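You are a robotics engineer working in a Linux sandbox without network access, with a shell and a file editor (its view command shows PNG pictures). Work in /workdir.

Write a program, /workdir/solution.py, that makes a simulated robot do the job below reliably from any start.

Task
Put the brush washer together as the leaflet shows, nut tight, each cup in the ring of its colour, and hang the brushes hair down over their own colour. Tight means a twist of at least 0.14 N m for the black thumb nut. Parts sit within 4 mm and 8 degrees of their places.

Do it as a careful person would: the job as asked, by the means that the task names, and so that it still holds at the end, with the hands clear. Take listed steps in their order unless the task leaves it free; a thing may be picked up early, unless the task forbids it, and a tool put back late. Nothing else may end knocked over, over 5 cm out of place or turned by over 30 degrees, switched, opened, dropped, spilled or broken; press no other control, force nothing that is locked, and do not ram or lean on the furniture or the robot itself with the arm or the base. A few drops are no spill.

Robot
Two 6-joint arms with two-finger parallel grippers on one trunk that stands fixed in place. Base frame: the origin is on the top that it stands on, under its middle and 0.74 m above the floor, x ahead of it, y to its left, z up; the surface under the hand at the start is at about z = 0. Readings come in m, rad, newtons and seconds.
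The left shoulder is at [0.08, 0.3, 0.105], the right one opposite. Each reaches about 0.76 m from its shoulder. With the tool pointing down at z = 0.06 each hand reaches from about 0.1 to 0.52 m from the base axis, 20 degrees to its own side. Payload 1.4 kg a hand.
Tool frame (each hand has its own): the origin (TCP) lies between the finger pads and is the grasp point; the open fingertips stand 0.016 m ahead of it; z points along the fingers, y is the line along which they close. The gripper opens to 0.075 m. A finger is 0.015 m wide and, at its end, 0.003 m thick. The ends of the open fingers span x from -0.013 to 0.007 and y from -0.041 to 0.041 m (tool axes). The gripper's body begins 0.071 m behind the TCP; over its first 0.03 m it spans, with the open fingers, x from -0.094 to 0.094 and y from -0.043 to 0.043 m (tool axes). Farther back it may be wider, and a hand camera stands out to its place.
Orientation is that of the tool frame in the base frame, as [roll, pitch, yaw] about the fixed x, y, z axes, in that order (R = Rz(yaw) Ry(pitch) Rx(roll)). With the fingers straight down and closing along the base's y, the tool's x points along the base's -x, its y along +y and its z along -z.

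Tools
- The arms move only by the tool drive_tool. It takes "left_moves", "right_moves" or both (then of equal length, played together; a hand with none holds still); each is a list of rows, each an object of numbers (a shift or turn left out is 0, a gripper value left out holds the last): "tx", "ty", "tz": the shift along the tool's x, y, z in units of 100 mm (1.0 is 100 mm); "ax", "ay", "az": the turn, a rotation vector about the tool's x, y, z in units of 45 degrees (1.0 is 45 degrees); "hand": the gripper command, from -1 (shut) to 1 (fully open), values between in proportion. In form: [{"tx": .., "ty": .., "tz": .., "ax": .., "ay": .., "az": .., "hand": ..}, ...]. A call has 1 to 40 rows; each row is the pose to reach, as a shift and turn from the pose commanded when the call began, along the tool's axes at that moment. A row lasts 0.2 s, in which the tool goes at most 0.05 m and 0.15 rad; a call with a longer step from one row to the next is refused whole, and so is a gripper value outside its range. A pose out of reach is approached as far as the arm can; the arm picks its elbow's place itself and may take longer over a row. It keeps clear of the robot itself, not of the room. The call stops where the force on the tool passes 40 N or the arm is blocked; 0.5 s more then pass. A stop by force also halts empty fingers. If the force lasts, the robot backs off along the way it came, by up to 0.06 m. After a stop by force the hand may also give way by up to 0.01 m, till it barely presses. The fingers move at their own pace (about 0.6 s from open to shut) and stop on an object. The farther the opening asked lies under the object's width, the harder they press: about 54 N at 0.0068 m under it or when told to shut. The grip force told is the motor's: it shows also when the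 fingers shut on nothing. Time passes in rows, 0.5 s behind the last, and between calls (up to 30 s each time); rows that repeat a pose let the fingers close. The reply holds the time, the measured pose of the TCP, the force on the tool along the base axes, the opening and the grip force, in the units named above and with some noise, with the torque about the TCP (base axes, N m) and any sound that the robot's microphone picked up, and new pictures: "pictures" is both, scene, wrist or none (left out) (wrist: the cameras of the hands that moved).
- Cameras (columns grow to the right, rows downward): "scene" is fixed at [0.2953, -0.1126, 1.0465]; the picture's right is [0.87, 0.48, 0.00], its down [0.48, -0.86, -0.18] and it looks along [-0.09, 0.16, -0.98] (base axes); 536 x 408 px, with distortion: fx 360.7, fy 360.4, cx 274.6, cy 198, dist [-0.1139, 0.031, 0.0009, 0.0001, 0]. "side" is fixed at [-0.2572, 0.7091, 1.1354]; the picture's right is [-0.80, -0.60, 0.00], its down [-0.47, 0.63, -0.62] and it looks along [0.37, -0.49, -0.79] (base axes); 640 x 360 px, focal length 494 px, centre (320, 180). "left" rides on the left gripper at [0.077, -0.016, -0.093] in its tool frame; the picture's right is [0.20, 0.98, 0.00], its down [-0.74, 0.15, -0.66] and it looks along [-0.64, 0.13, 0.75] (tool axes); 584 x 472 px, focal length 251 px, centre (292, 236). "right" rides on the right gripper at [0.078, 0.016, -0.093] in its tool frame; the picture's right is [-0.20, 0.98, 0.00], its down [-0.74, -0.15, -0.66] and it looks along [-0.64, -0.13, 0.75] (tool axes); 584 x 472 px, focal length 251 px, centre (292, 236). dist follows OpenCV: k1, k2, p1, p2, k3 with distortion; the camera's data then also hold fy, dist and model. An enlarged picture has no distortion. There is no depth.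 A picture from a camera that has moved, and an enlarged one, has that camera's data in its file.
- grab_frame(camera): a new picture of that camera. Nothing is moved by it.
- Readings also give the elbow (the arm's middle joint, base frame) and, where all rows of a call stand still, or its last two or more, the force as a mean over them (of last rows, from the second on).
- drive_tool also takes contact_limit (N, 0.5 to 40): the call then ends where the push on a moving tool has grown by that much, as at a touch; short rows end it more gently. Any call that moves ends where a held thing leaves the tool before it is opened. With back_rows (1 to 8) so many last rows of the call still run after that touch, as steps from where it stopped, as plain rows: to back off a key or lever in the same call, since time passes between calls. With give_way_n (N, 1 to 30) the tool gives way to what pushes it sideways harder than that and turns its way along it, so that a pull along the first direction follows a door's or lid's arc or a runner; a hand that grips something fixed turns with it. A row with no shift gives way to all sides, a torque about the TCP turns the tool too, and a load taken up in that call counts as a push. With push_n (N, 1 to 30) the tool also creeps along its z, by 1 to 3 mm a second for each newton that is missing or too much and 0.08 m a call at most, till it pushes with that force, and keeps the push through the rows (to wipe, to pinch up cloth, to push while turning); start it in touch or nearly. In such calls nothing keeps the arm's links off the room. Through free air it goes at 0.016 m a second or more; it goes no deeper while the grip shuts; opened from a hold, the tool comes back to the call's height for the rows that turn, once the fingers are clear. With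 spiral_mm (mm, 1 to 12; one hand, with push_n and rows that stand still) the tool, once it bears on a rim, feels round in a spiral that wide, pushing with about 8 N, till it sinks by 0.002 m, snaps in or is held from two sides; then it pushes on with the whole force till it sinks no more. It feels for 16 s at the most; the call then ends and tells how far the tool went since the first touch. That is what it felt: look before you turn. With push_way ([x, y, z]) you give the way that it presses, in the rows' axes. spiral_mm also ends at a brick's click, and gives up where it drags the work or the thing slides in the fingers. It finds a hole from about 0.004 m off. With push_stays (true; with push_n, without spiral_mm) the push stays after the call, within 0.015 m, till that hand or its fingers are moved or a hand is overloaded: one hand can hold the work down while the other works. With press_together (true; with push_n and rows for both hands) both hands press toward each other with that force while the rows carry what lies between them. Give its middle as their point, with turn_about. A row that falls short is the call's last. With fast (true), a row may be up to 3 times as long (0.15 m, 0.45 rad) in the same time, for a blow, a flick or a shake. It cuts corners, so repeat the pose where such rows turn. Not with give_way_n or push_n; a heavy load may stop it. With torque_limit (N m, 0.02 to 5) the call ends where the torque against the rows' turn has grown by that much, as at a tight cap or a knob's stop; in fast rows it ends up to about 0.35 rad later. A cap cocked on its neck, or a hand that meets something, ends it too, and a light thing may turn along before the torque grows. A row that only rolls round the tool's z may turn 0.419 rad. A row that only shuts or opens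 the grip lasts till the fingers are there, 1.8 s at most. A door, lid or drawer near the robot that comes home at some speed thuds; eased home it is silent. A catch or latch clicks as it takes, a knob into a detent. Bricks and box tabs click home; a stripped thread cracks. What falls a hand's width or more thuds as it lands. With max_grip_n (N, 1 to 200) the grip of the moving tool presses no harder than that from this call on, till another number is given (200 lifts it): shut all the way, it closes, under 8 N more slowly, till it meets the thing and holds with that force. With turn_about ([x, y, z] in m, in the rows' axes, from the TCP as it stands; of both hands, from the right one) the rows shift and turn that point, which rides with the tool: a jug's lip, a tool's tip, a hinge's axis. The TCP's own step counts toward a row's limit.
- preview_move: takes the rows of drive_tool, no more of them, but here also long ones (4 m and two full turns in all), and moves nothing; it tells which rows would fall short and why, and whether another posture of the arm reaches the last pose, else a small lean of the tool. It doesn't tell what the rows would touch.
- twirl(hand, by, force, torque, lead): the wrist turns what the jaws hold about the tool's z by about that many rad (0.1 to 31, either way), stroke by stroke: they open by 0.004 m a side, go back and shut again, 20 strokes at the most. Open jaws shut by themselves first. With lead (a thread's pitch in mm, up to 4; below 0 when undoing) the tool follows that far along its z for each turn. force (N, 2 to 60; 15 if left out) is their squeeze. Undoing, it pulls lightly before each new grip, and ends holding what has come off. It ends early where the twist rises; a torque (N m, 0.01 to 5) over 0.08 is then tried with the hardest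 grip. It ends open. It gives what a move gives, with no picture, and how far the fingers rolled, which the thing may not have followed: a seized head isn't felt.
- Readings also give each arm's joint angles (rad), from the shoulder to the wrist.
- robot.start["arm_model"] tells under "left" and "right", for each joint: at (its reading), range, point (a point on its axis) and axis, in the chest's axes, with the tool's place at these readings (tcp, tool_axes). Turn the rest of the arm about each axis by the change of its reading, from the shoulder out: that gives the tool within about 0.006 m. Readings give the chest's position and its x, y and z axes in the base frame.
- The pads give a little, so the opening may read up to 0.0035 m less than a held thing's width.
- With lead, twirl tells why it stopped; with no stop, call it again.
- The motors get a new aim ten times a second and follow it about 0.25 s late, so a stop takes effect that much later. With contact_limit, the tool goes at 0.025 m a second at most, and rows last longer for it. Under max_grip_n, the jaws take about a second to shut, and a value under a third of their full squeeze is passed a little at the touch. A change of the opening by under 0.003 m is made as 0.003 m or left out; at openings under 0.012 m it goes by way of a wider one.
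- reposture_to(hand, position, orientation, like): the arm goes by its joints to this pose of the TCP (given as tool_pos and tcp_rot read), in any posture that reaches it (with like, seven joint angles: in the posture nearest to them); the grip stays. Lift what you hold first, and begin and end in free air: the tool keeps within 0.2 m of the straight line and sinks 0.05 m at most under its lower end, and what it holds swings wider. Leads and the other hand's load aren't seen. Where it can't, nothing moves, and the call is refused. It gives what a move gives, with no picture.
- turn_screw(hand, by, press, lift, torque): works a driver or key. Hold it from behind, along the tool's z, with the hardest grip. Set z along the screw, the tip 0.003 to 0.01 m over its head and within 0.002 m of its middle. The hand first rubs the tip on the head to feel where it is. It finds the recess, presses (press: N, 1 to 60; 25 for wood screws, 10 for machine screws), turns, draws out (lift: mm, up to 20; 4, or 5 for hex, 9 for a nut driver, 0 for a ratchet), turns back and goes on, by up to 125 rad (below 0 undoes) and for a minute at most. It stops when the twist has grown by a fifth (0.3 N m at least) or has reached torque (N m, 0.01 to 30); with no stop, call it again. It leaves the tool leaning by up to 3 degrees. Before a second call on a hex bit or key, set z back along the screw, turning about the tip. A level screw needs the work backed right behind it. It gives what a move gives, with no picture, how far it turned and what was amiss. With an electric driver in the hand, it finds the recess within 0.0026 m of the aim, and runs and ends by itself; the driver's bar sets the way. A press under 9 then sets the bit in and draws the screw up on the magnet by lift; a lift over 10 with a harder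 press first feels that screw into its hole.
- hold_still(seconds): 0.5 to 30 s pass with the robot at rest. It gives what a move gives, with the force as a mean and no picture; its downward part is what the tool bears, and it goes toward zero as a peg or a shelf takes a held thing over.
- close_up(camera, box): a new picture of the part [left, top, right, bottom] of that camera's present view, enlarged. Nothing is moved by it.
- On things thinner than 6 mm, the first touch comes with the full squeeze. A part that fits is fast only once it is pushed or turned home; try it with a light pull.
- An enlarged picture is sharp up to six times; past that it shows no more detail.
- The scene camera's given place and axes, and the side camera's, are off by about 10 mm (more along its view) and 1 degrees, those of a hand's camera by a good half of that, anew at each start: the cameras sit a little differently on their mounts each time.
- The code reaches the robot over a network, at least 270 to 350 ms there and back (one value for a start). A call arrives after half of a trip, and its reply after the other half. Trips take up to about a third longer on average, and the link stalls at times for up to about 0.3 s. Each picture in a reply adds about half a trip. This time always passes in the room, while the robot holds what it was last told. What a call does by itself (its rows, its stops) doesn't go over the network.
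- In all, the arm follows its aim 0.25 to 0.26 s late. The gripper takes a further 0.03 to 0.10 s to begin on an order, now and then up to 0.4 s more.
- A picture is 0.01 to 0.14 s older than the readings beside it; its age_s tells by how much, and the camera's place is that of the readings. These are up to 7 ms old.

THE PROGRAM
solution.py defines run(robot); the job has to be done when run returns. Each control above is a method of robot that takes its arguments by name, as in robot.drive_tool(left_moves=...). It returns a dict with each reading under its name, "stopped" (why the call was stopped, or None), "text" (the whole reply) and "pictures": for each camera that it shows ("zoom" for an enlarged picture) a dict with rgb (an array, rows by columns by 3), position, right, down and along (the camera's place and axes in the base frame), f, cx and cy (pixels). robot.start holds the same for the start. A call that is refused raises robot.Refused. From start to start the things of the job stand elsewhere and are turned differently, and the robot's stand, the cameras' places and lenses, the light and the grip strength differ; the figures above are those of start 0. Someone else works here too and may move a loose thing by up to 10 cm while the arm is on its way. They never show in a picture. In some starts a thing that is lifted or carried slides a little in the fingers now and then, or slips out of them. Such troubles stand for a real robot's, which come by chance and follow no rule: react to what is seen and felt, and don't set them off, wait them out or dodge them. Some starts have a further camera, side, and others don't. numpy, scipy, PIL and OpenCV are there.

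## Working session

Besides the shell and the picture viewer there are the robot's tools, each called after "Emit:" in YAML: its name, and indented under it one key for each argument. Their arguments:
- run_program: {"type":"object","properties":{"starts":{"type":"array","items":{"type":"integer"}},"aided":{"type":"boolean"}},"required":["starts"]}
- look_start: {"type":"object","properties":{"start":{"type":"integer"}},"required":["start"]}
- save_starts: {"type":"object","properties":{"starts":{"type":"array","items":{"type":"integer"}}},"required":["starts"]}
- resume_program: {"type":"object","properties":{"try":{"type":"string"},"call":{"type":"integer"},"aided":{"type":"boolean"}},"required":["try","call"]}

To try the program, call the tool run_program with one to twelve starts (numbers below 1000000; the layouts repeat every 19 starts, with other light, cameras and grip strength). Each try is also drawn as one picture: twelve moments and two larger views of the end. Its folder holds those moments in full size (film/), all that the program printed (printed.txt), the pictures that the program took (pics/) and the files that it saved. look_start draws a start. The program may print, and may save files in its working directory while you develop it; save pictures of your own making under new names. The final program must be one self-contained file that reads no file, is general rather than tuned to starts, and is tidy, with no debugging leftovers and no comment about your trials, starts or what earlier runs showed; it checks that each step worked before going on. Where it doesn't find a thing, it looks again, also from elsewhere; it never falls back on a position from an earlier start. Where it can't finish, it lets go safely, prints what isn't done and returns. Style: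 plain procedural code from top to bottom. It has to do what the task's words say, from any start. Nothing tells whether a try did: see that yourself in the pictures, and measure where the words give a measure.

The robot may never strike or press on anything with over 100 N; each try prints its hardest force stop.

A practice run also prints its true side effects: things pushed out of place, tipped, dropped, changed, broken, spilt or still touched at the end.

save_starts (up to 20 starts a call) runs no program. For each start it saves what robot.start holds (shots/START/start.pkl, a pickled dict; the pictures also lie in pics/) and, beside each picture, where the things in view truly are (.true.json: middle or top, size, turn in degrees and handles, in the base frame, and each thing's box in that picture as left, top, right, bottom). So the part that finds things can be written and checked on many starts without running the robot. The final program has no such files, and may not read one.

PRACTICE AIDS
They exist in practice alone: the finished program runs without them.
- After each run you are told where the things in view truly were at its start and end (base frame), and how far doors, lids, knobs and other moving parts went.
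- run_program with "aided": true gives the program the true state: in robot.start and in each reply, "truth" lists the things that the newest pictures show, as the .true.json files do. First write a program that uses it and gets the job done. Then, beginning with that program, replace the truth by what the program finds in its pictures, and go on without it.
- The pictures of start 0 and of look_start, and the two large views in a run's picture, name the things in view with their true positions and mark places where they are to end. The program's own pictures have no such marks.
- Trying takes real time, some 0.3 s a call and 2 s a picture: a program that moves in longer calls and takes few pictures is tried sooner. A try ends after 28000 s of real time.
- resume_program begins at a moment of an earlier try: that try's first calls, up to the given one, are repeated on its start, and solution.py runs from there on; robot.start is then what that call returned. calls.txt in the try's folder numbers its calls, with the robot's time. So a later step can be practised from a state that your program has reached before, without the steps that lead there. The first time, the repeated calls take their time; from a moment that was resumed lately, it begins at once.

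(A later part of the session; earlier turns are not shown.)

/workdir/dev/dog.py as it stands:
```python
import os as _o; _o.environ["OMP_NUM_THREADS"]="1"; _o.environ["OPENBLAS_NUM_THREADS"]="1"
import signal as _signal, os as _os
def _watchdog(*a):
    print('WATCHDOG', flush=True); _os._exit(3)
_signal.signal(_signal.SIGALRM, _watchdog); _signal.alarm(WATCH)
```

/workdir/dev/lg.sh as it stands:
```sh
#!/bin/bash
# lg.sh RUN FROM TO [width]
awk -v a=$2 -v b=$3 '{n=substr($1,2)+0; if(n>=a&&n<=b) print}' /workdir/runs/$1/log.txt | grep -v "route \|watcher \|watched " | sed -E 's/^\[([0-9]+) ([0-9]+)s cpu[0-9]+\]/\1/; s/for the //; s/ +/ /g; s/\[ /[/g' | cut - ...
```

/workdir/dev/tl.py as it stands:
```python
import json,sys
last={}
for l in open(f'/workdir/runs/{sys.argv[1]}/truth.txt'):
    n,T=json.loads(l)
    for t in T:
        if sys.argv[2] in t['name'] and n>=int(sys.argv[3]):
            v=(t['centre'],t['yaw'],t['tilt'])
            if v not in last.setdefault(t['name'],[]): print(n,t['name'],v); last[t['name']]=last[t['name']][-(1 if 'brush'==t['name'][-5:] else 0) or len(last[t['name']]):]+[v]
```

Emit:
run_program:
  starts: [100,101,102,103,104,105,106,107,108,109,110,111]
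  aided: true

```text
start 100: the program ran to its end; ended at 1406 s after 597 calls; force stops 0; side effects: none; picture: runs/031_start100/film.png
truly, at the start (base frame, m): brush washer base middle [0.279, 0.049, 0.018], turned -96.0 degrees; blue rinsing cup middle [0.197, -0.138, 0.023], turned -21.0 degrees; rinsing grid middle [0.133, 0.013, 0.027], turned -16.0 degrees; blue ringed brush middle [0.22, 0.253, 0.022], turned -96.0 degrees; blue ringed brush middle [0.229, 0.346, 0.022], turned -96.0 degrees; red rinsing cup middle [0.373, -0.11, 0.023], turned 16.0 degrees; rinsing grid middle [0.289, -0.116, 0.027], turned 122.0 degrees; red ringed brush middle [0.214, 0.191, 0.022], turned -96.0 degrees; red ringed brush middle [0.226, 0.315, 0.022], turned -96.0 degrees; yellow rinsing cup middle [0.126, 0.11, 0.023], turned 113.0 degrees; rinsing grid middle [0.423, -0.205, 0.027], turned 41.0 degrees; yellow ringed brush middle [0.217, 0.222, 0.022], turned -96.0 degrees; yellow ringed brush middle [0.223, 0.284, 0.022], turned -96.0 degrees; hexagonal post middle [0.43, 0.1, 0.008], turned 101.0 degrees; three-armed hanger middle [0.471, 0.343, 0.01], turned 63.0 degrees; black thumb nut middle [0.515, 0.214, 0.008], turned -105.0 degrees
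truly, at the end (base frame, m): brush washer base middle [0.279, 0.049, 0.018], turned -96.0 degrees; blue rinsing cup middle [0.329, 0.044, 0.035], turned -25.0 degrees; rinsing grid middle [0.257, 0.097, 0.043], turned 24.0 degrees; blue ringed brush middle [0.33, 0.03, 0.129], turned -126.0 degrees; blue ringed brush middle [0.332, 0.06, 0.129], turned -39.0 degrees; red rinsing cup middle [0.258, 0.097, 0.035], turned -169.0 degrees; rinsing grid middle [0.329, 0.045, 0.043], turned 155.0 degrees; red ringed brush middle [0.27, 0.102, 0.129], turned -5.0 degrees; red ringed brush middle [0.244, 0.089, 0.129], turned 175.0 degrees; yellow rinsing cup middle [0.249, 0.007, 0.035], turned 153.0 degrees; rinsing grid middle [0.248, 0.008, 0.043], turned 141.0 degrees; yellow ringed brush middle [0.237, 0.015, 0.129], turned 137.0 degrees; yellow ringed brush middle [0.262, -0.002, 0.129], turned 132.0 degrees; hexagonal post middle [0.279, 0.049, 0.075], turned 84.0 degrees; three-armed hanger middle [0.277, 0.053, 0.116], turned 25.0 degrees; black thumb nut middle [0.279, 0.049, 0.134], turned -156.0 degrees
Trying to fit in the grid for the blue cup: the grid for the blue cup is not where it was.
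Trying to fit in the first blue brush: the pose is out of reach.
All done.

start 101: the program ran to its end; ended at 1439 s after 644 calls; force stops 0; side effects: none; picture: runs/031_start101/film.png
truly, at the start (base frame, m): brush washer base middle [0.337, 0.105, 0.018], turned -85.0 degrees; blue rinsing cup middle [0.322, -0.047, 0.023], turned -116.0 degrees; rinsing grid middle [0.105, 0.032, 0.027], turned -34.0 degrees; blue ringed brush middle [0.298, 0.318, 0.022], turned -94.0 degrees; blue ringed brush middle [0.304, 0.411, 0.022], turned -94.0 degrees; red rinsing cup middle [0.458, -0.11, 0.023], turned 139.0 degrees; rinsing grid middle [0.304, -0.16, 0.027], turned 120.0 degrees; red ringed brush middle [0.294, 0.256, 0.022], turned -94.0 degrees; red ringed brush middle [0.302, 0.38, 0.022], turned -94.0 degrees; yellow rinsing cup middle [0.189, 0.075, 0.023], turned 82.0 degrees; rinsing grid middle [0.184, -0.063, 0.027], turned -26.0 degrees; yellow ringed brush middle [0.296, 0.287, 0.022], turned -94.0 degrees; yellow ringed brush middle [0.3, 0.349, 0.022], turned -94.0 degrees; hexagonal post middle [0.469, 0.121, 0.008], turned 92.0 degrees; three-armed hanger middle [0.571, 0.338, 0.01], turned -51.0 degrees; black thumb nut middle [0.392, -0.037, 0.008], turned 67.0 degrees
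truly, at the end (base frame, m): brush washer base middle [0.337, 0.105, 0.018], turned -85.0 degrees; blue rinsing cup middle [0.388, 0.109, 0.035], turned 35.0 degrees; rinsing grid middle [0.314, 0.059, 0.043], turned 119.0 degrees; blue ringed brush middle [0.39, 0.095, 0.129], turned -9.0 degrees; blue ringed brush middle [0.388, 0.124, 0.129], turned 3.0 degrees; red rinsing cup middle [0.307, 0.148, 0.035], turned -127.0 degrees; rinsing grid middle [0.388, 0.108, 0.043], turned 80.0 degrees; red ringed brush middle [0.319, 0.155, 0.129], turned 11.0 degrees; red ringed brush middle [0.295, 0.138, 0.129], turned 107.0 degrees; yellow rinsing cup middle [0.315, 0.058, 0.035], turned -168.0 degrees; rinsing grid middle [0.308, 0.148, 0.043], turned -6.0 degrees; yellow ringed brush middle [0.303, 0.064, 0.129], turned 102.0 degrees; yellow ringed brush middle [0.329, 0.052, 0.129], turned 111.0 degrees; hexagonal post middle [0.337, 0.105, 0.075], turned 35.0 degrees; three-armed hanger middle [0.342, 0.105, 0.116], turned -85.0 degrees; black thumb nut middle [0.337, 0.105, 0.134], turned -17.0 degrees
Trying to calibrate the left arm: the views of the base do not agree.
Trying to calibrate the left arm: the views of the base do not agree.
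All done.

start 102: the program ran to its end; ended at 1412 s after 608 calls; force stops 0; side effects: none; picture: runs/031_start102/film.png
truly, at the start (base frame, m): brush washer base middle [0.326, 0.193, 0.018], turned -87.0 degrees; blue rinsing cup middle [0.176, 0.102, 0.023], turned 146.0 degrees; rinsing grid middle [0.267, -0.066, 0.027], turned 8.0 degrees; blue ringed brush middle [0.212, 0.407, 0.022], turned -76.0 degrees; blue ringed brush middle [0.19, 0.497, 0.022], turned -76.0 degrees; red rinsing cup middle [0.355, 0.047, 0.023], turned 70.0 degrees; rinsing grid middle [0.369, -0.07, 0.027], turned 97.0 degrees; red ringed brush middle [0.227, 0.347, 0.022], turned -76.0 degrees; red ringed brush middle [0.198, 0.467, 0.022], turned -76.0 degrees; yellow rinsing cup middle [0.179, 0.0, 0.023], turned 94.0 degrees; rinsing grid middle [0.473, -0.061, 0.027], turned -87.0 degrees; yellow ringed brush middle [0.22, 0.377, 0.022], turned -76.0 degrees; yellow ringed brush middle [0.205, 0.437, 0.022], turned -76.0 degrees; hexagonal post middle [0.479, 0.222, 0.008], turned 112.0 degrees; three-armed hanger middle [0.6, 0.482, 0.01], turned -35.0 degrees; black thumb nut middle [0.467, 0.045, 0.008], turned -11.0 degrees
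truly, at the end (base frame, m): brush washer base middle [0.348, 0.213, 0.018], turned -87.0 degrees; blue rinsing cup middle [0.401, 0.216, 0.035], turned 164.0 degrees; rinsing grid middle [0.325, 0.168, 0.043], turned 86.0 degrees; blue ringed brush middle [0.401, 0.199, 0.129], turned 123.0 degrees; blue ringed brush middle [0.4, 0.229, 0.129], turned 31.0 degrees; red rinsing cup middle [0.319, 0.256, 0.035], turned 28.0 degrees; rinsing grid middle [0.319, 0.256, 0.043], turned 131.0 degrees; red ringed brush middle [0.334, 0.265, 0.129], turned 54.0 degrees; red ringed brush middle [0.308, 0.249, 0.129], turned 119.0 degrees; yellow rinsing cup middle [0.324, 0.167, 0.035], turned 142.0 degrees; rinsing grid middle [0.4, 0.216, 0.043], turned -129.0 degrees; yellow ringed brush middle [0.337, 0.16, 0.129], turned 91.0 degrees; yellow ringed brush middle [0.31, 0.175, 0.129], turned 112.0 degrees; hexagonal post middle [0.348, 0.213, 0.075], turned 32.0 degrees; three-armed hanger middle [0.353, 0.213, 0.116], turned -89.0 degrees; black thumb nut middle [0.348, 0.213, 0.134], turned 16.0 degrees
Trying to calibrate the left arm: the views of the base do not agree.
All done.

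start 103: the program ran to its end; ended at 1489 s after 628 calls; force stops 0; side effects: none; picture: runs/031_start103/film.png
truly, at the start (base frame, m): brush washer base middle [0.325, 0.05, 0.018], turned -90.0 degrees; blue rinsing cup middle [0.096, 0.042, 0.023], turned -110.0 degrees; rinsing grid middle [0.176, -0.123, 0.027], turned -83.0 degrees; blue ringed brush middle [0.265, 0.267, 0.022], turned -99.0 degrees; blue ringed brush middle [0.28, 0.359, 0.022], turned -99.0 degrees; red rinsing cup middle [0.419, -0.163, 0.023], turned 177.0 degrees; rinsing grid middle [0.463, -0.066, 0.027], turned -154.0 degrees; red ringed brush middle [0.255, 0.206, 0.022], turned -99.0 degrees; red ringed brush middle [0.275, 0.328, 0.022], turned -99.0 degrees; yellow rinsing cup middle [0.326, -0.217, 0.023], turned 58.0 degrees; rinsing grid middle [0.461, -0.25, 0.027], turned 85.0 degrees; yellow ringed brush middle [0.26, 0.236, 0.022], turned -99.0 degrees; yellow ringed brush middle [0.27, 0.298, 0.022], turned -99.0 degrees; hexagonal post middle [0.49, 0.136, 0.008], turned 107.0 degrees; three-armed hanger middle [0.579, 0.31, 0.01], turned -97.0 degrees; black thumb nut middle [0.184, -0.011, 0.008], turned 109.0 degrees
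truly, at the end (base frame, m): brush washer base middle [0.325, 0.05, 0.018], turned -90.0 degrees; blue rinsing cup middle [0.376, 0.05, 0.035], turned -80.0 degrees; rinsing grid middle [0.376, 0.049, 0.043], turned -113.0 degrees; blue ringed brush middle [0.377, 0.037, 0.129], turned -177.0 degrees; blue ringed brush middle [0.376, 0.067, 0.129], turned -1.0 degrees; red rinsing cup middle [0.299, 0.096, 0.035], turned -153.0 degrees; rinsing grid middle [0.3, 0.005, 0.043], turned -108.0 degrees; red ringed brush middle [0.31, 0.102, 0.129], turned 3.0 degrees; red ringed brush middle [0.285, 0.086, 0.129], turned 93.0 degrees; yellow rinsing cup middle [0.299, 0.006, 0.035], turned 149.0 degrees; rinsing grid middle [0.3, 0.097, 0.043], turned -170.0 degrees; yellow ringed brush middle [0.314, -0.003, 0.129], turned 119.0 degrees; yellow ringed brush middle [0.288, 0.011, 0.129], turned 102.0 degrees; hexagonal post middle [0.325, 0.05, 0.075], turned 30.0 degrees; three-armed hanger middle [0.329, 0.05, 0.116], turned -88.0 degrees; black thumb nut middle [0.325, 0.05, 0.134], turned 111.0 degrees
Trying to fit in the blue cup: the fingers have not got the blue cup.
Trying to fit in the blue cup: the blue cup is not where it was.
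Trying to fit in the blue cup: the blue cup has slipped out of the fingers.
Trying to fit in the blue cup: the blue cup has been moved.
Trying to fit in the second yellow brush: the pose is out of reach.
Trying to fit in the second yellow brush: the pose is out of reach.
All done.

start 104: the program ran to its end; ended at 1381 s after 577 calls; force stops 0; side effects: none; picture: runs/031_start104/film.png
truly, at the start (base frame, m): brush washer base middle [0.299, 0.055, 0.018], turned -94.0 degrees; blue rinsing cup middle [0.167, -0.201, 0.023], turned 113.0 degrees; rinsing grid middle [0.281, -0.157, 0.027], turned 64.0 degrees; blue ringed brush middle [0.353, 0.251, 0.022], turned -89.0 degrees; blue ringed brush middle [0.352, 0.344, 0.022], turned -89.0 degrees; red rinsing cup middle [0.388, -0.176, 0.023], turned -9.0 degrees; rinsing grid middle [0.106, -0.027, 0.027], turned 97.0 degrees; red ringed brush middle [0.354, 0.189, 0.022], turned -89.0 degrees; red ringed brush middle [0.352, 0.313, 0.022], turned -89.0 degrees; yellow rinsing cup middle [0.461, -0.283, 0.023], turned -68.0 degrees; rinsing grid middle [0.364, -0.093, 0.027], turned -3.0 degrees; yellow ringed brush middle [0.354, 0.22, 0.022], turned -89.0 degrees; yellow ringed brush middle [0.353, 0.282, 0.022], turned -89.0 degrees; hexagonal post middle [0.455, 0.038, 0.008], turned 96.0 degrees; three-armed hanger middle [0.581, 0.315, 0.01], turned 77.0 degrees; black thumb nut middle [0.453, -0.096, 0.008], turned -153.0 degrees
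truly, at the end (base frame, m): brush washer base middle [0.299, 0.055, 0.018], turned -94.0 degrees; blue rinsing cup middle [0.35, 0.051, 0.035], turned -71.0 degrees; rinsing grid middle [0.277, 0.101, 0.043], turned 59.0 degrees; blue ringed brush middle [0.35, 0.034, 0.129], turned 115.0 degrees; blue ringed brush middle [0.352, 0.064, 0.129], turned -5.0 degrees; red rinsing cup middle [0.275, 0.101, 0.035], turned -88.0 degrees; rinsing grid middle [0.27, 0.011, 0.043], turned -87.0 degrees; red ringed brush middle [0.291, 0.109, 0.129], turned -5.0 degrees; red ringed brush middle [0.263, 0.096, 0.129], turned 89.0 degrees; yellow rinsing cup middle [0.269, 0.011, 0.035], turned -88.0 degrees; rinsing grid middle [0.351, 0.052, 0.043], turned 53.0 degrees; yellow ringed brush middle [0.281, 0.004, 0.129], turned 76.0 degrees; yellow ringed brush middle [0.256, 0.021, 0.129], turned 95.0 degrees; hexagonal post middle [0.299, 0.054, 0.075], turned 86.0 degrees; three-armed hanger middle [0.297, 0.059, 0.116], turned 25.0 degrees; black thumb nut middle [0.299, 0.055, 0.134], turned -83.0 degrees
All done.

start 105: the program ran to its end; ended at 1359 s after 585 calls; force stops 0; side effects: none; picture: runs/031_start105/film.png
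truly, at the start (base frame, m): brush washer base middle [0.329, 0.106, 0.018], turned -88.0 degrees; blue rinsing cup middle [0.18, 0.036, 0.023], turned 179.0 degrees; rinsing grid middle [0.256, -0.047, 0.027], turned 156.0 degrees; blue ringed brush middle [0.283, 0.303, 0.022], turned -87.0 degrees; blue ringed brush middle [0.278, 0.396, 0.022], turned -87.0 degrees; red rinsing cup middle [0.434, -0.04, 0.023], turned 101.0 degrees; rinsing grid middle [0.137, -0.232, 0.027], turned -23.0 degrees; red ringed brush middle [0.287, 0.241, 0.022], turned -87.0 degrees; red ringed brush middle [0.28, 0.365, 0.022], turned -87.0 degrees; yellow rinsing cup middle [0.071, 0.084, 0.023], turned 63.0 degrees; rinsing grid middle [0.341, -0.088, 0.027], turned 53.0 degrees; yellow ringed brush middle [0.285, 0.272, 0.022], turned -87.0 degrees; yellow ringed brush middle [0.281, 0.334, 0.022], turned -87.0 degrees; hexagonal post middle [0.495, 0.159, 0.008], turned 88.0 degrees; three-armed hanger middle [0.51, 0.356, 0.01], turned -163.0 degrees; black thumb nut middle [0.161, 0.182, 0.008], turned 94.0 degrees
truly, at the end (base frame, m): brush washer base middle [0.329, 0.106, 0.018], turned -88.0 degrees; blue rinsing cup middle [0.38, 0.107, 0.035], turned 84.0 degrees; rinsing grid middle [0.305, 0.062, 0.043], turned -173.0 degrees; blue ringed brush middle [0.382, 0.093, 0.129], turned 11.0 degrees; blue ringed brush middle [0.38, 0.123, 0.129], turned 0.0 degrees; red rinsing cup middle [0.302, 0.15, 0.035], turned 148.0 degrees; rinsing grid middle [0.381, 0.109, 0.043], turned -6.0 degrees; red ringed brush middle [0.314, 0.158, 0.129], turned 9.0 degrees; red ringed brush middle [0.288, 0.142, 0.129], turned 111.0 degrees; yellow rinsing cup middle [0.304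, 0.061, 0.035], turned 139.0 degrees; rinsing grid middle [0.304, 0.15, 0.043], turned 84.0 degrees; yellow ringed brush middle [0.292, 0.067, 0.129], turned 100.0 degrees; yellow ringed brush middle [0.318, 0.054, 0.129], turned 123.0 degrees; hexagonal post middle [0.329, 0.106, 0.075], turned 32.0 degrees; three-armed hanger middle [0.327, 0.102, 0.116], turned 152.0 degrees; black thumb nut middle [0.329, 0.106, 0.134], turned 142.0 degrees
Trying to fit in the blue cup: the blue cup has slipped out of the fingers.
All done.

start 106: the program ran to its end; ended at 1476 s after 665 calls; force stops 0; side effects: none; picture: runs/031_start106/film.png
truly, at the start (base frame, m): brush washer base middle [0.253, 0.104, 0.018], turned -88.0 degrees; blue rinsing cup middle [0.307, -0.053, 0.023], turned 82.0 degrees; rinsing grid middle [0.387, -0.095, 0.027], turned 109.0 degrees; blue ringed brush middle [0.267, 0.304, 0.022], turned -77.0 degrees; blue ringed brush middle [0.245, 0.395, 0.022], turned -77.0 degrees; red rinsing cup middle [0.343, -0.183, 0.023], turned 81.0 degrees; rinsing grid middle [0.416, -0.003, 0.027], turned 13.0 degrees; red ringed brush middle [0.281, 0.244, 0.022], turned -77.0 degrees; red ringed brush middle [0.252, 0.365, 0.022], turned -77.0 degrees; yellow rinsing cup middle [0.124, -0.1, 0.023], turned -177.0 degrees; rinsing grid middle [0.472, -0.195, 0.027], turned -150.0 degrees; yellow ringed brush middle [0.274, 0.274, 0.022], turned -77.0 degrees; yellow ringed brush middle [0.259, 0.334, 0.022], turned -77.0 degrees; hexagonal post middle [0.467, 0.139, 0.008], turned 115.0 degrees; three-armed hanger middle [0.559, 0.394, 0.01], turned -119.0 degrees; black thumb nut middle [0.461, -0.084, 0.008], turned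 -4.0 degrees
truly, at the end (base frame, m): brush washer base middle [0.253, 0.104, 0.018], turned -88.0 degrees; blue rinsing cup middle [0.304, 0.106, 0.035], turned 85.0 degrees; rinsing grid middle [0.225, 0.148, 0.043], turned 157.0 degrees; blue ringed brush middle [0.267, 0.304, 0.022], turned -77.0 degrees; blue ringed brush middle [0.245, 0.395, 0.022], turned -77.0 degrees; red rinsing cup middle [0.225, 0.147, 0.035], turned 113.0 degrees; rinsing grid middle [0.304, 0.107, 0.043], turned 31.0 degrees; red ringed brush middle [0.281, 0.244, 0.022], turned -77.0 degrees; red ringed brush middle [0.252, 0.365, 0.022], turned -77.0 degrees; yellow rinsing cup middle [0.228, 0.058, 0.035], turned -162.0 degrees; rinsing grid middle [0.227, 0.059, 0.043], turned -87.0 degrees; yellow ringed brush middle [0.274, 0.274, 0.022], turned -77.0 degrees; yellow ringed brush middle [0.259, 0.334, 0.022], turned -77.0 degrees; hexagonal post middle [0.265, 0.094, 0.072], turned 33.0 degrees; three-armed hanger middle [0.241, 0.112, 0.08], turned 151.0 degrees; black thumb nut middle [0.461, -0.084, 0.008], turned -4.0 degrees
Trying to fit in the post: the post has slipped out of the fingers.
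Trying to fit in the post: the post has been moved.
Trying to fit in the post: the post is not where it was.
Trying to fit in the hanger: the hanger is not in its seat.
Trying to fit in the hanger: the hanger is not where it was.
Trying to fit in the hanger: the hanger is not where it was.
Trying to fit in the hanger: the hanger is not where it was.
Trying to fit in the hanger: the hanger is not where it was.
Trying to fit in the hanger: the hanger is not where it was.
Trying to fit in the hanger: the hanger is not where it was.
Trying to fit in the hanger: the hanger is not where it was.
Trying to fit in the hanger: the hanger is not where it was.
Trying to fit in the hanger: the hanger is not where it was.
Trying to fit in the hanger: the hanger is not where it was.
Trying to fit in the hanger: the hanger is not where it was.
Trying to fit in the hanger: the hanger is not where it was.
Trying to fit in the hanger: the hanger is not where it was.
Trying to fit in the hanger: the hanger is not where it was.
Trying to fit in the hanger: the hanger is not where it was.
Trying to fit in the hanger: the hanger is not where it was.
Trying to fit in the hanger: the hanger is not where it was.
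Trying to fit in the hanger: the hanger is not where it was.
Trying to fit in the hanger: the hanger is not where it was.
Not done: fit in the hanger, fit in the nut, tighten the nut, fit in the first blue brush, fit in the second blue brush, fit in the first red brush, fit in the second red brush, fit in the first yellow brush, fit in the second yellow brush

start 107: the program ran to its end; ended at 1389 s after 590 calls; force stops 0; side effects: none; picture: runs/031_start107/film.png
truly, at the start (base frame, m): brush washer base middle [0.325, 0.1, 0.018], turned -90.0 degrees; blue rinsing cup middle [0.376, -0.043, 0.023], turned -3.0 degrees; rinsing grid middle [0.289, -0.156, 0.027], turned -90.0 degrees; blue ringed brush middle [0.305, 0.286, 0.022], turned -95.0 degrees; blue ringed brush middle [0.313, 0.378, 0.022], turned -95.0 degrees; red rinsing cup middle [0.398, -0.124, 0.023], turned -163.0 degrees; rinsing grid middle [0.152, 0.055, 0.027], turned 79.0 degrees; red ringed brush middle [0.3, 0.224, 0.022], turned -95.0 degrees; red ringed brush middle [0.311, 0.348, 0.022], turned -95.0 degrees; yellow rinsing cup middle [0.092, -0.1, 0.023], turned -148.0 degrees; rinsing grid middle [0.489, -0.151, 0.027], turned -161.0 degrees; yellow ringed brush middle [0.303, 0.255, 0.022], turned -95.0 degrees; yellow ringed brush middle [0.308, 0.317, 0.022], turned -95.0 degrees; hexagonal post middle [0.489, 0.044, 0.008], turned 80.0 degrees; three-armed hanger middle [0.495, 0.359, 0.01], turned -86.0 degrees; black thumb nut middle [0.163, -0.022, 0.008], turned 125.0 degrees
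truly, at the end (base frame, m): brush washer base middle [0.325, 0.1, 0.018], turned -90.0 degrees; blue rinsing cup middle [0.376, 0.1, 0.035], turned 133.0 degrees; rinsing grid middle [0.3, 0.146, 0.043], turned -14.0 degrees; blue ringed brush middle [0.377, 0.116, 0.129], turned -1.0 degrees; blue ringed brush middle [0.377, 0.086, 0.129], turned 121.0 degrees; red rinsing cup middle [0.299, 0.145, 0.035], turned -101.0 degrees; rinsing grid middle [0.375, 0.1, 0.043], turned -40.0 degrees; red ringed brush middle [0.311, 0.153, 0.129], turned -1.0 degrees; red ringed brush middle [0.286, 0.137, 0.129], turned 100.0 degrees; yellow rinsing cup middle [0.3, 0.056, 0.035], turned -102.0 degrees; rinsing grid middle [0.301, 0.056, 0.043], turned -85.0 degrees; yellow ringed brush middle [0.286, 0.062, 0.129], turned 101.0 degrees; yellow ringed brush middle [0.311, 0.047, 0.129], turned 101.0 degrees; hexagonal post middle [0.325, 0.1, 0.075], turned 30.0 degrees; three-armed hanger middle [0.329, 0.1, 0.116], turned -90.0 degrees; black thumb nut middle [0.325, 0.1, 0.134], turned 170.0 degrees
All done.

start 108: the program ran to its end; ended at 2530 s after 930 calls; force stops 0; side effects: none; picture: runs/031_start108/film.png
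truly, at the start (base frame, m): brush washer base middle [0.283, 0.056, 0.018], turned -86.0 degrees; blue rinsing cup middle [0.099, 0.026, 0.023], turned -92.0 degrees; rinsing grid middle [0.067, -0.106, 0.027], turned -157.0 degrees; blue ringed brush middle [0.229, 0.269, 0.022], turned -79.0 degrees; blue ringed brush middle [0.211, 0.361, 0.022], turned -79.0 degrees; red rinsing cup middle [0.403, -0.107, 0.023], turned 17.0 degrees; rinsing grid middle [0.222, -0.16, 0.027], turned 41.0 degrees; red ringed brush middle [0.241, 0.209, 0.022], turned -79.0 degrees; red ringed brush middle [0.217, 0.33, 0.022], turned -79.0 degrees; yellow rinsing cup middle [0.341, -0.237, 0.023], turned -180.0 degrees; rinsing grid middle [0.403, -0.328, 0.027], turned -102.0 degrees; yellow ringed brush middle [0.235, 0.239, 0.022], turned -79.0 degrees; yellow ringed brush middle [0.223, 0.3, 0.022], turned -79.0 degrees; hexagonal post middle [0.415, 0.023, 0.008], turned 86.0 degrees; three-armed hanger middle [0.44, 0.291, 0.01], turned 172.0 degrees; black thumb nut middle [0.202, -0.074, 0.008], turned 98.0 degrees
truly, at the end (base frame, m): brush washer base middle [0.3, 0.003, 0.018], turned -87.0 degrees; blue rinsing cup middle [0.352, 0.006, 0.035], turned 60.0 degrees; rinsing grid middle [0.277, -0.042, 0.043], turned -124.0 degrees; blue ringed brush middle [0.351, 0.019, 0.129], turned 2.0 degrees; blue ringed brush middle [0.353, -0.012, 0.129], turned -29.0 degrees; red rinsing cup middle [0.271, 0.047, 0.035], turned -160.0 degrees; rinsing grid middle [0.27, 0.048, 0.043], turned -4.0 degrees; red ringed brush middle [0.286, 0.054, 0.129], turned -30.0 degrees; red ringed brush middle [0.26, 0.039, 0.129], turned 122.0 degrees; yellow rinsing cup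 middle [0.276, -0.043, 0.035], turned -102.0 degrees; rinsing grid middle [0.352, 0.006, 0.043], turned 36.0 degrees; yellow ringed brush middle [0.262, -0.036, 0.129], turned 90.0 degrees; yellow ringed brush middle [0.288, -0.05, 0.129], turned 135.0 degrees; hexagonal post middle [0.3, 0.003, 0.075], turned -27.0 degrees; three-armed hanger middle [0.298, 0.006, 0.116], turned 31.0 degrees; black thumb nut middle [0.3, 0.003, 0.134], turned 11.0 degrees
Trying to fit in the grid for the red cup: the grid for the red cup has slipped out of the fingers.
Trying to fit in the second red brush: the second red brush has slipped out of the fingers.
Trying to fit in the second red brush: the second red brush is not where it was.
Trying to fit in the second red brush: the second red brush is not where it was.
Trying to fit in the second red brush: the second red brush is not where it was.
Trying to fit in the second red brush: the second red brush is not where it was.
Trying to fit in the second red brush: the second red brush is not where it was.
Trying to fit in the second red brush: the second red brush is not where it was.
Trying to fit in the second red brush: the second red brush is not where it was.
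Trying to fit in the second red brush: the second red brush is not where it was.
Trying to fit in the second red brush: the second red brush is not where it was.
Trying to fit in the second red brush: the second red brush is not where it was.
Trying to fit in the second red brush: the second red brush is not where it was.
Trying to fit in the second red brush: the second red brush is nowhere to be seen.
Trying to fit in the second red brush: the second red brush is not where it was.
Trying to fit in the second red brush: the second red brush is not where it was.
Trying to fit in the second red brush: the second red brush is not where it was.
Trying to fit in the first yellow brush: the fingers met something on their way down to the first yellow brush.
All done.

start 109: the program ran to its end; ended at 1318 s after 564 calls; force stops 0; side effects: none; picture: runs/031_start109/film.png
truly, at the start (base frame, m): brush washer base middle [0.322, 0.105, 0.018], turned -86.0 degrees; blue rinsing cup middle [0.346, -0.076, 0.023], turned 77.0 degrees; rinsing grid middle [0.249, -0.171, 0.027], turned 22.0 degrees; blue ringed brush middle [0.269, 0.31, 0.022], turned -90.0 degrees; blue ringed brush middle [0.27, 0.403, 0.022], turned -90.0 degrees; red rinsing cup middle [0.47, -0.128, 0.023], turned -83.0 degrees; rinsing grid middle [0.458, -0.266, 0.027], turned -91.0 degrees; red ringed brush middle [0.269, 0.248, 0.022], turned -90.0 degrees; red ringed brush middle [0.27, 0.372, 0.022], turned -90.0 degrees; yellow rinsing cup middle [0.138, 0.023, 0.023], turned -124.0 degrees; rinsing grid middle [0.399, -0.155, 0.027], turned 86.0 degrees; yellow ringed brush middle [0.269, 0.279, 0.022], turned -90.0 degrees; yellow ringed brush middle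 [0.27, 0.341, 0.022], turned -90.0 degrees; hexagonal post middle [0.486, 0.068, 0.008], turned 100.0 degrees; three-armed hanger middle [0.527, 0.355, 0.01], turned 130.0 degrees; black thumb nut middle [0.242, -0.08, 0.008], turned 77.0 degrees
truly, at the end (base frame, m): brush washer base middle [0.322, 0.105, 0.018], turned -86.0 degrees; blue rinsing cup middle [0.373, 0.109, 0.035], turned 22.0 degrees; rinsing grid middle [0.294, 0.146, 0.043], turned -18.0 degrees; blue ringed brush middle [0.372, 0.127, 0.129], turned 19.0 degrees; blue ringed brush middle [0.376, 0.098, 0.129], turned 1.0 degrees; red rinsing cup middle [0.293, 0.147, 0.035], turned -79.0 degrees; rinsing grid middle [0.372, 0.109, 0.043], turned -117.0 degrees; red ringed brush middle [0.302, 0.156, 0.129], turned 7.0 degrees; red ringed brush middle [0.278, 0.137, 0.129], turned 105.0 degrees; yellow rinsing cup middle [0.299, 0.058, 0.035], turned 39.0 degrees; rinsing grid middle [0.299, 0.057, 0.043], turned 90.0 degrees; yellow ringed brush middle [0.289, 0.063, 0.129], turned 102.0 degrees; yellow ringed brush middle [0.315, 0.051, 0.129], turned 143.0 degrees; hexagonal post middle [0.322, 0.105, 0.075], turned 37.0 degrees; three-armed hanger middle [0.319, 0.109, 0.116], turned 38.0 degrees; black thumb nut middle [0.322, 0.105, 0.134], turned 113.0 degrees
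All done.

start 110: the program ran to its end; ended at 1398 s after 585 calls; force stops 0; side effects: none; picture: runs/031_start110/film.png
truly, at the start (base frame, m): brush washer base middle [0.32, 0.102, 0.018], turned -90.0 degrees; blue rinsing cup middle [0.472, -0.133, 0.023], turned 0.0 degrees; rinsing grid middle [0.193, -0.166, 0.027], turned 179.0 degrees; blue ringed brush middle [0.384, 0.3, 0.022], turned -96.0 degrees; blue ringed brush middle [0.394, 0.392, 0.022], turned -96.0 degrees; red rinsing cup middle [0.139, 0.105, 0.023], turned 65.0 degrees; rinsing grid middle [0.454, -0.224, 0.027], turned 57.0 degrees; red ringed brush middle [0.378, 0.238, 0.022], turned -96.0 degrees; red ringed brush middle [0.39, 0.361, 0.022], turned -96.0 degrees; yellow rinsing cup middle [0.211, -0.045, 0.023], turned 71.0 degrees; rinsing grid middle [0.341, -0.077, 0.027], turned -171.0 degrees; yellow ringed brush middle [0.381, 0.269, 0.022], turned -96.0 degrees; yellow ringed brush middle [0.387, 0.33, 0.022], turned -96.0 degrees; hexagonal post middle [0.485, 0.051, 0.008], turned 79.0 degrees; three-armed hanger middle [0.577, 0.361, 0.01], turned -78.0 degrees; black thumb nut middle [0.442, -0.062, 0.008], turned 35.0 degrees
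truly, at the end (base frame, m): brush washer base middle [0.32, 0.102, 0.018], turned -90.0 degrees; blue rinsing cup middle [0.371, 0.102, 0.035], turned -31.0 degrees; rinsing grid middle [0.295, 0.057, 0.043], turned 134.0 degrees; blue ringed brush middle [0.372, 0.089, 0.129], turned 92.0 degrees; blue ringed brush middle [0.371, 0.12, 0.129], turned 2.0 degrees; red rinsing cup middle [0.293, 0.147, 0.035], turned 69.0 degrees; rinsing grid middle [0.371, 0.103, 0.043], turned 41.0 degrees; red ringed brush middle [0.305, 0.154, 0.129], turned 6.0 degrees; red ringed brush middle [0.28, 0.138, 0.129], turned 114.0 degrees; yellow rinsing cup middle [0.294, 0.057, 0.035], turned 86.0 degrees; rinsing grid middle [0.293, 0.148, 0.043], turned 174.0 degrees; yellow ringed brush middle [0.282, 0.064, 0.129], turned 101.0 degrees; yellow ringed brush middle [0.308, 0.05, 0.129], turned 115.0 degrees; hexagonal post middle [0.319, 0.102, 0.075], turned 29.0 degrees; three-armed hanger middle [0.324, 0.103, 0.116], turned -88.0 degrees; black thumb nut middle [0.319, 0.102, 0.134], turned 99.0 degrees
Trying to fit in the red cup: the red cup is not where it was.
All done.

start 111: the program ran to its end; ended at 1412 s after 602 calls; force stops 0; side effects: none; picture: runs/031_start111/film.png
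truly, at the start (base frame, m): brush washer base middle [0.341, 0.089, 0.018], turned -93.0 degrees; blue rinsing cup middle [0.157, -0.049, 0.023], turned 3.0 degrees; rinsing grid middle [0.264, -0.058, 0.027], turned 61.0 degrees; blue ringed brush middle [0.233, 0.307, 0.022], turned -78.0 degrees; blue ringed brush middle [0.214, 0.398, 0.022], turned -78.0 degrees; red rinsing cup middle [0.376, -0.061, 0.023], turned -162.0 degrees; rinsing grid middle [0.249, -0.166, 0.027], turned 133.0 degrees; red ringed brush middle [0.245, 0.247, 0.022], turned -78.0 degrees; red ringed brush middle [0.22, 0.368, 0.022], turned -78.0 degrees; yellow rinsing cup middle [0.156, 0.068, 0.023], turned 104.0 degrees; rinsing grid middle [0.493, 0.031, 0.027], turned -151.0 degrees; yellow ringed brush middle [0.239, 0.277, 0.022], turned -78.0 degrees; yellow ringed brush middle [0.226, 0.338, 0.022], turned -78.0 degrees; hexagonal post middle [0.49, 0.142, 0.008], turned 78.0 degrees; three-armed hanger middle [0.458, 0.383, 0.01], turned -16.0 degrees; black thumb nut middle [0.466, -0.068, 0.008], turned 19.0 degrees
truly, at the end (base frame, m): brush washer base middle [0.341, 0.089, 0.018], turned -93.0 degrees; blue rinsing cup middle [0.392, 0.086, 0.035], turned 16.0 degrees; rinsing grid middle [0.318, 0.135, 0.043], turned 87.0 degrees; blue ringed brush middle [0.393, 0.103, 0.129], turned 29.0 degrees; blue ringed brush middle [0.392, 0.073, 0.129], turned -42.0 degrees; red rinsing cup middle [0.317, 0.135, 0.035], turned -165.0 degrees; rinsing grid middle [0.314, 0.046, 0.043], turned 81.0 degrees; red ringed brush middle [0.303, 0.128, 0.129], turned 111.0 degrees; red ringed brush middle [0.33, 0.141, 0.129], turned -29.0 degrees; yellow rinsing cup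 middle [0.313, 0.045, 0.035], turned 56.0 degrees; rinsing grid middle [0.393, 0.085, 0.043], turned 146.0 degrees; yellow ringed brush middle [0.326, 0.036, 0.129], turned 128.0 degrees; yellow ringed brush middle [0.301, 0.053, 0.129], turned 133.0 degrees; hexagonal post middle [0.341, 0.089, 0.075], turned 27.0 degrees; three-armed hanger middle [0.346, 0.089, 0.116], turned -91.0 degrees; black thumb nut middle [0.341, 0.089, 0.134], turned 45.0 degrees
Trying to fit in the yellow cup: the right arm was stopped on its way: the arm fell short.
Trying to fit in the yellow cup: the yellow cup has slipped out of the fingers.
Trying to fit in the yellow cup: the yellow cup has been moved.
Trying to fit in the grid for the yellow cup: the grid for the yellow cup has slipped out of the fingers.
Trying to fit in the second yellow brush: the pose is out of reach.
All done.
```

```bash
cd /workdir; grep -n "MARK fit in the post" runs/031_start106/log.txt | head -1; dev/lg.sh 031_start106 215 345 170 | grep -v "clear left\|clear right" | head -90; python3 dev/tl.py 031_start106 post 215 | tail -22
```

```text
156:[197 381s cpu46] MARK fit in the post
226 seen post 0.95 moved [0. 0. 0.] [-0. -0. 0.] err[1.1 12.1 0. ] tilt90
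228 seen post 0.54 moved [-0.1 -13.7 8.5] [-2.6 0.1 -0.4] err[1.1 -1.7 5.6] tilt90
230 seen post 0.57 moved [-1.4 -1.7 -4.5] [1. 0.6 -0.7] err[0.3 -3.3 2.2] tilt90
235 gripped post left 17.40 [-0.4 1.7 -0.3 -0.2 0.4 -0.3] tilt/lean [26.6 -1.1]
237 held post 1 0.70 [0.5 0. 1.8 0. -1.1 -0.4] rel[-1.7 -2.7 3.7] tilt91 mytilt 89.81
237 MARK holding post
241 seen base 0.71 moved [0.7 -4. 1.7] [-0.6 -0.9 0.8] err[2.5 -3.5 0.9] tilt0
244 held post 3 0.56 [1.4 0.5 0.5 0.4 -0.6 0.5] rel[0.3 0.9 0.1] tilt178 mytilt 0.55
244 over post [-0.2 3.4 -11.1 0.4 0.4 0.2]
250 seen base 0.78 moved [1.4 0.3 -0.4] [-0.2 -0.3 -0.3] err[3.9 -3.1 0.5] tilt0
252 held post 3 0.60 [-0. -0.2 -0.3 0.2 -0.4 -0.4] rel[-0.2 0.6 0.9] tilt178 mytilt 0.49
252 over post [-1.3 -0.9 1.1 -0.5 0. -0.1]
254 lowered post [0.3 -2. 0.7] [1. 2.4 4.2]
257 seen base 0.77 moved [0.9 0.3 -0.7] [0.1 -0.2 0.3] err[4.7 -2.8 -0.1] tilt0
258 checked post 2 0.17 [-0.6 0. 0.3 0.7] rel[-7.1 4.4 0.3] tilt173
262 seen base 0.85 moved [-5.5 1.3 -1.7] [0.1 0.2 -0.9] err[-0.7 -1.6 -1.8] tilt0
262 checked post 1 0.52 [0.9 0.2 0.6 1.3] rel[-5.2 2.9 0.6] tilt173
262 MARK fit in the hanger
264 seen hanger 0.93 moved [-3.8 7.7 0.7] [0.5 0.4 0.3] err[1.8 3.4 0.7] tilt0
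267 gripped hanger left 29.80 [0.9 0.3 -0.7 0.3 0.3 0.2] tilt/lean [-32.2 0.6]
269 held hanger 1 0.94 [0.7 0.5 0.2 0.3 -0. -0.3] rel[3.1 1.9 3.4] tilt1 mytilt 1.07
269 MARK holding hanger
271 seen base 0.85 moved [2. -0.5 2.1] [-0.3 0. 0.3] err[1.3 -1.9 0.3] tilt0
274 held hanger 3 0.85 [-0.1 0.2 0.1 0.1 0.1 0.1] rel[0.1 2.5 -0.1] tilt1 mytilt 0.44
274 checked post 2 0.30 [0.2 1.1 0.1 -0.6] rel[-6.3 5.7 0.1] tilt173
274 over hanger [-0.1 4.5 -9.9 0.3 -0.4 0.2]
278 seen base 0.87 moved [1.5 0.2 -0.2] [-0.1 -0. 0.2] err[2.7 -1.7 0.1] tilt0
280 held hanger 3 0.91 [0.2 -0.1 -0.1 -0. -0.1 -0.1] rel[-0.8 2.5 0.4] tilt1 mytilt 0.37
280 checked post 2 0.30 [0.3 -0. 0. -0.3] rel[-6.2 4.4 -0. ] tilt173
280 over hanger [-0.2 2. 2.6 0.3 0.1 0.3]
284 seen base 0.83 moved [0.1 0.5 -0.1] [-0. -0. 0.1] err[2.8 -1.2 0.1] tilt0
286 held hanger 3 0.89 [-0.1 -0. 0.1 0. 0. 0. ] rel[-0.1 2.3 0.4] tilt1 mytilt 0.15
286 checked post 2 0.29 [-0.1 0.4 -0. -0.2] rel[-6.8 4.9 -0. ] tilt173
286 over hanger [1.4 0.9 1.6 0.1 -0.1 -0. ]
287 blocked hanger 22.00 [5.8 -5.3 30.5] [0.7 -1.2 2.9]
291 lowered hanger [-0.1 1.4 -2.5] [0.5 0.1 0.5]
295 checked hanger 1 0.17 [-0.6 0.1 -0.3 0.6] rel[8.5 -11.3 35.7] tilt0
299 checked hanger 0 0.00 [0. 0. 0. 0.8] rel[8.8 -11.2 36. ] tilt0
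301 seen base 0.58 moved [-3.4 -0.1 -0.2] [-0. 0.3 -0.7] err[-0.5 -1.3 -0.1] tilt0
301 checked hanger 1 0.13 [-1.3 -0. 1.5 0.8] rel[8.1 -11.1 37.5] tilt0
303 checked hanger 0 0.00 [0. 0. 0. 0.6] rel[9.4 -11.1 36. ] tilt0
303 TROUBLE hanger the hanger is not in its seat
303 MARK fit in the hanger
314 seen hanger 0.70 moved [0. 0. 0.] [0. 0. 0.] err[-11.2 -18.6 62. ] tilt0
316 TROUBLE hanger the hanger is not where it was
316 MARK fit in the hanger
327 seen hanger 0.70 moved [0. 0. 0.] [0. -0. -0.] err[-11.2 -18.6 62. ] tilt0
329 TROUBLE hanger the hanger is not where it was
329 MARK fit in the hanger
215 hexagonal post ([0.525, 0.149, 0.008], -177.0, 90)
235 hexagonal post ([0.522, 0.148, 0.008], -177.0, 90)
236 hexagonal post ([0.523, 0.149, 0.062], -177.0, 91)
238 hexagonal post ([0.523, 0.15, 0.061], -176.0, 91)
239 hexagonal post ([0.272, 0.11, 0.155], 42.0, 173)
240 hexagonal post ([0.254, 0.106, 0.115], 33.0, 178)
242 hexagonal post ([0.253, 0.106, 0.115], 33.0, 178)
245 hexagonal post ([0.251, 0.104, 0.101], 34.0, 177)
246 hexagonal post ([0.252, 0.104, 0.106], 33.0, 178)
247 hexagonal post ([0.251, 0.104, 0.099], 33.0, 178)
248 hexagonal post ([0.252, 0.103, 0.107], 33.0, 178)
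249 hexagonal post ([0.252, 0.103, 0.102], 33.0, 178)
253 hexagonal post ([0.254, 0.105, 0.085], 33.0, 178)
254 hexagonal post ([0.254, 0.102, 0.075], 33.0, 178)
255 hexagonal post ([0.258, 0.1, 0.075], 34.0, 174)
256 hexagonal post ([0.259, 0.1, 0.075], 34.0, 173)
287 hexagonal post ([0.262, 0.097, 0.074], 33.0, 166)
288 hexagonal post ([0.265, 0.095, 0.072], 33.0, 161)
291 hexagonal post ([0.265, 0.094, 0.072], 33.0, 160)
```

```bash
cd /workdir; ls; wc -l src/*; diff -r src /tmp/src_031 && echo same; cat dev/mk.sh; ls runs | tail -15
```

```text
__pycache__
dev
pics
runs
shots
solution.py
src
start0
view
   101 src/1_head.py
   167 src/2_arm.py
   289 src/3_room.py
   236 src/4a_outline.py
   194 src/4b_sight.py
   301 src/4c_find.py
   191 src/5_plan.py
    99 src/5b_calib.py
   582 src/6_job.py
    57 src/7_run.py
  2217 total
same
#!/bin/bash
# mk.sh WATCH [STOP [RESUME [extra files...]]]
w=$1; stop=$2; res=$3; shift; shift; shift
(echo "WATCH=$w; STOP='$stop'; RESUME='$res'; MAXTROUBLE=${MAXTROUBLE:-8}"; cat /workdir/dev/dog.py; echo; cat /workdir/src/*.py /workdir/dev/harness.py "$@") > /workdir/solution.py
python3 -m py_compile /workdir/solution.py
030_start23
030_start4
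030_start9
031_start100
031_start101
031_start102
031_start103
031_start104
031_start105
031_start106
031_start107
031_start108
031_start109
031_start110
031_start111
```

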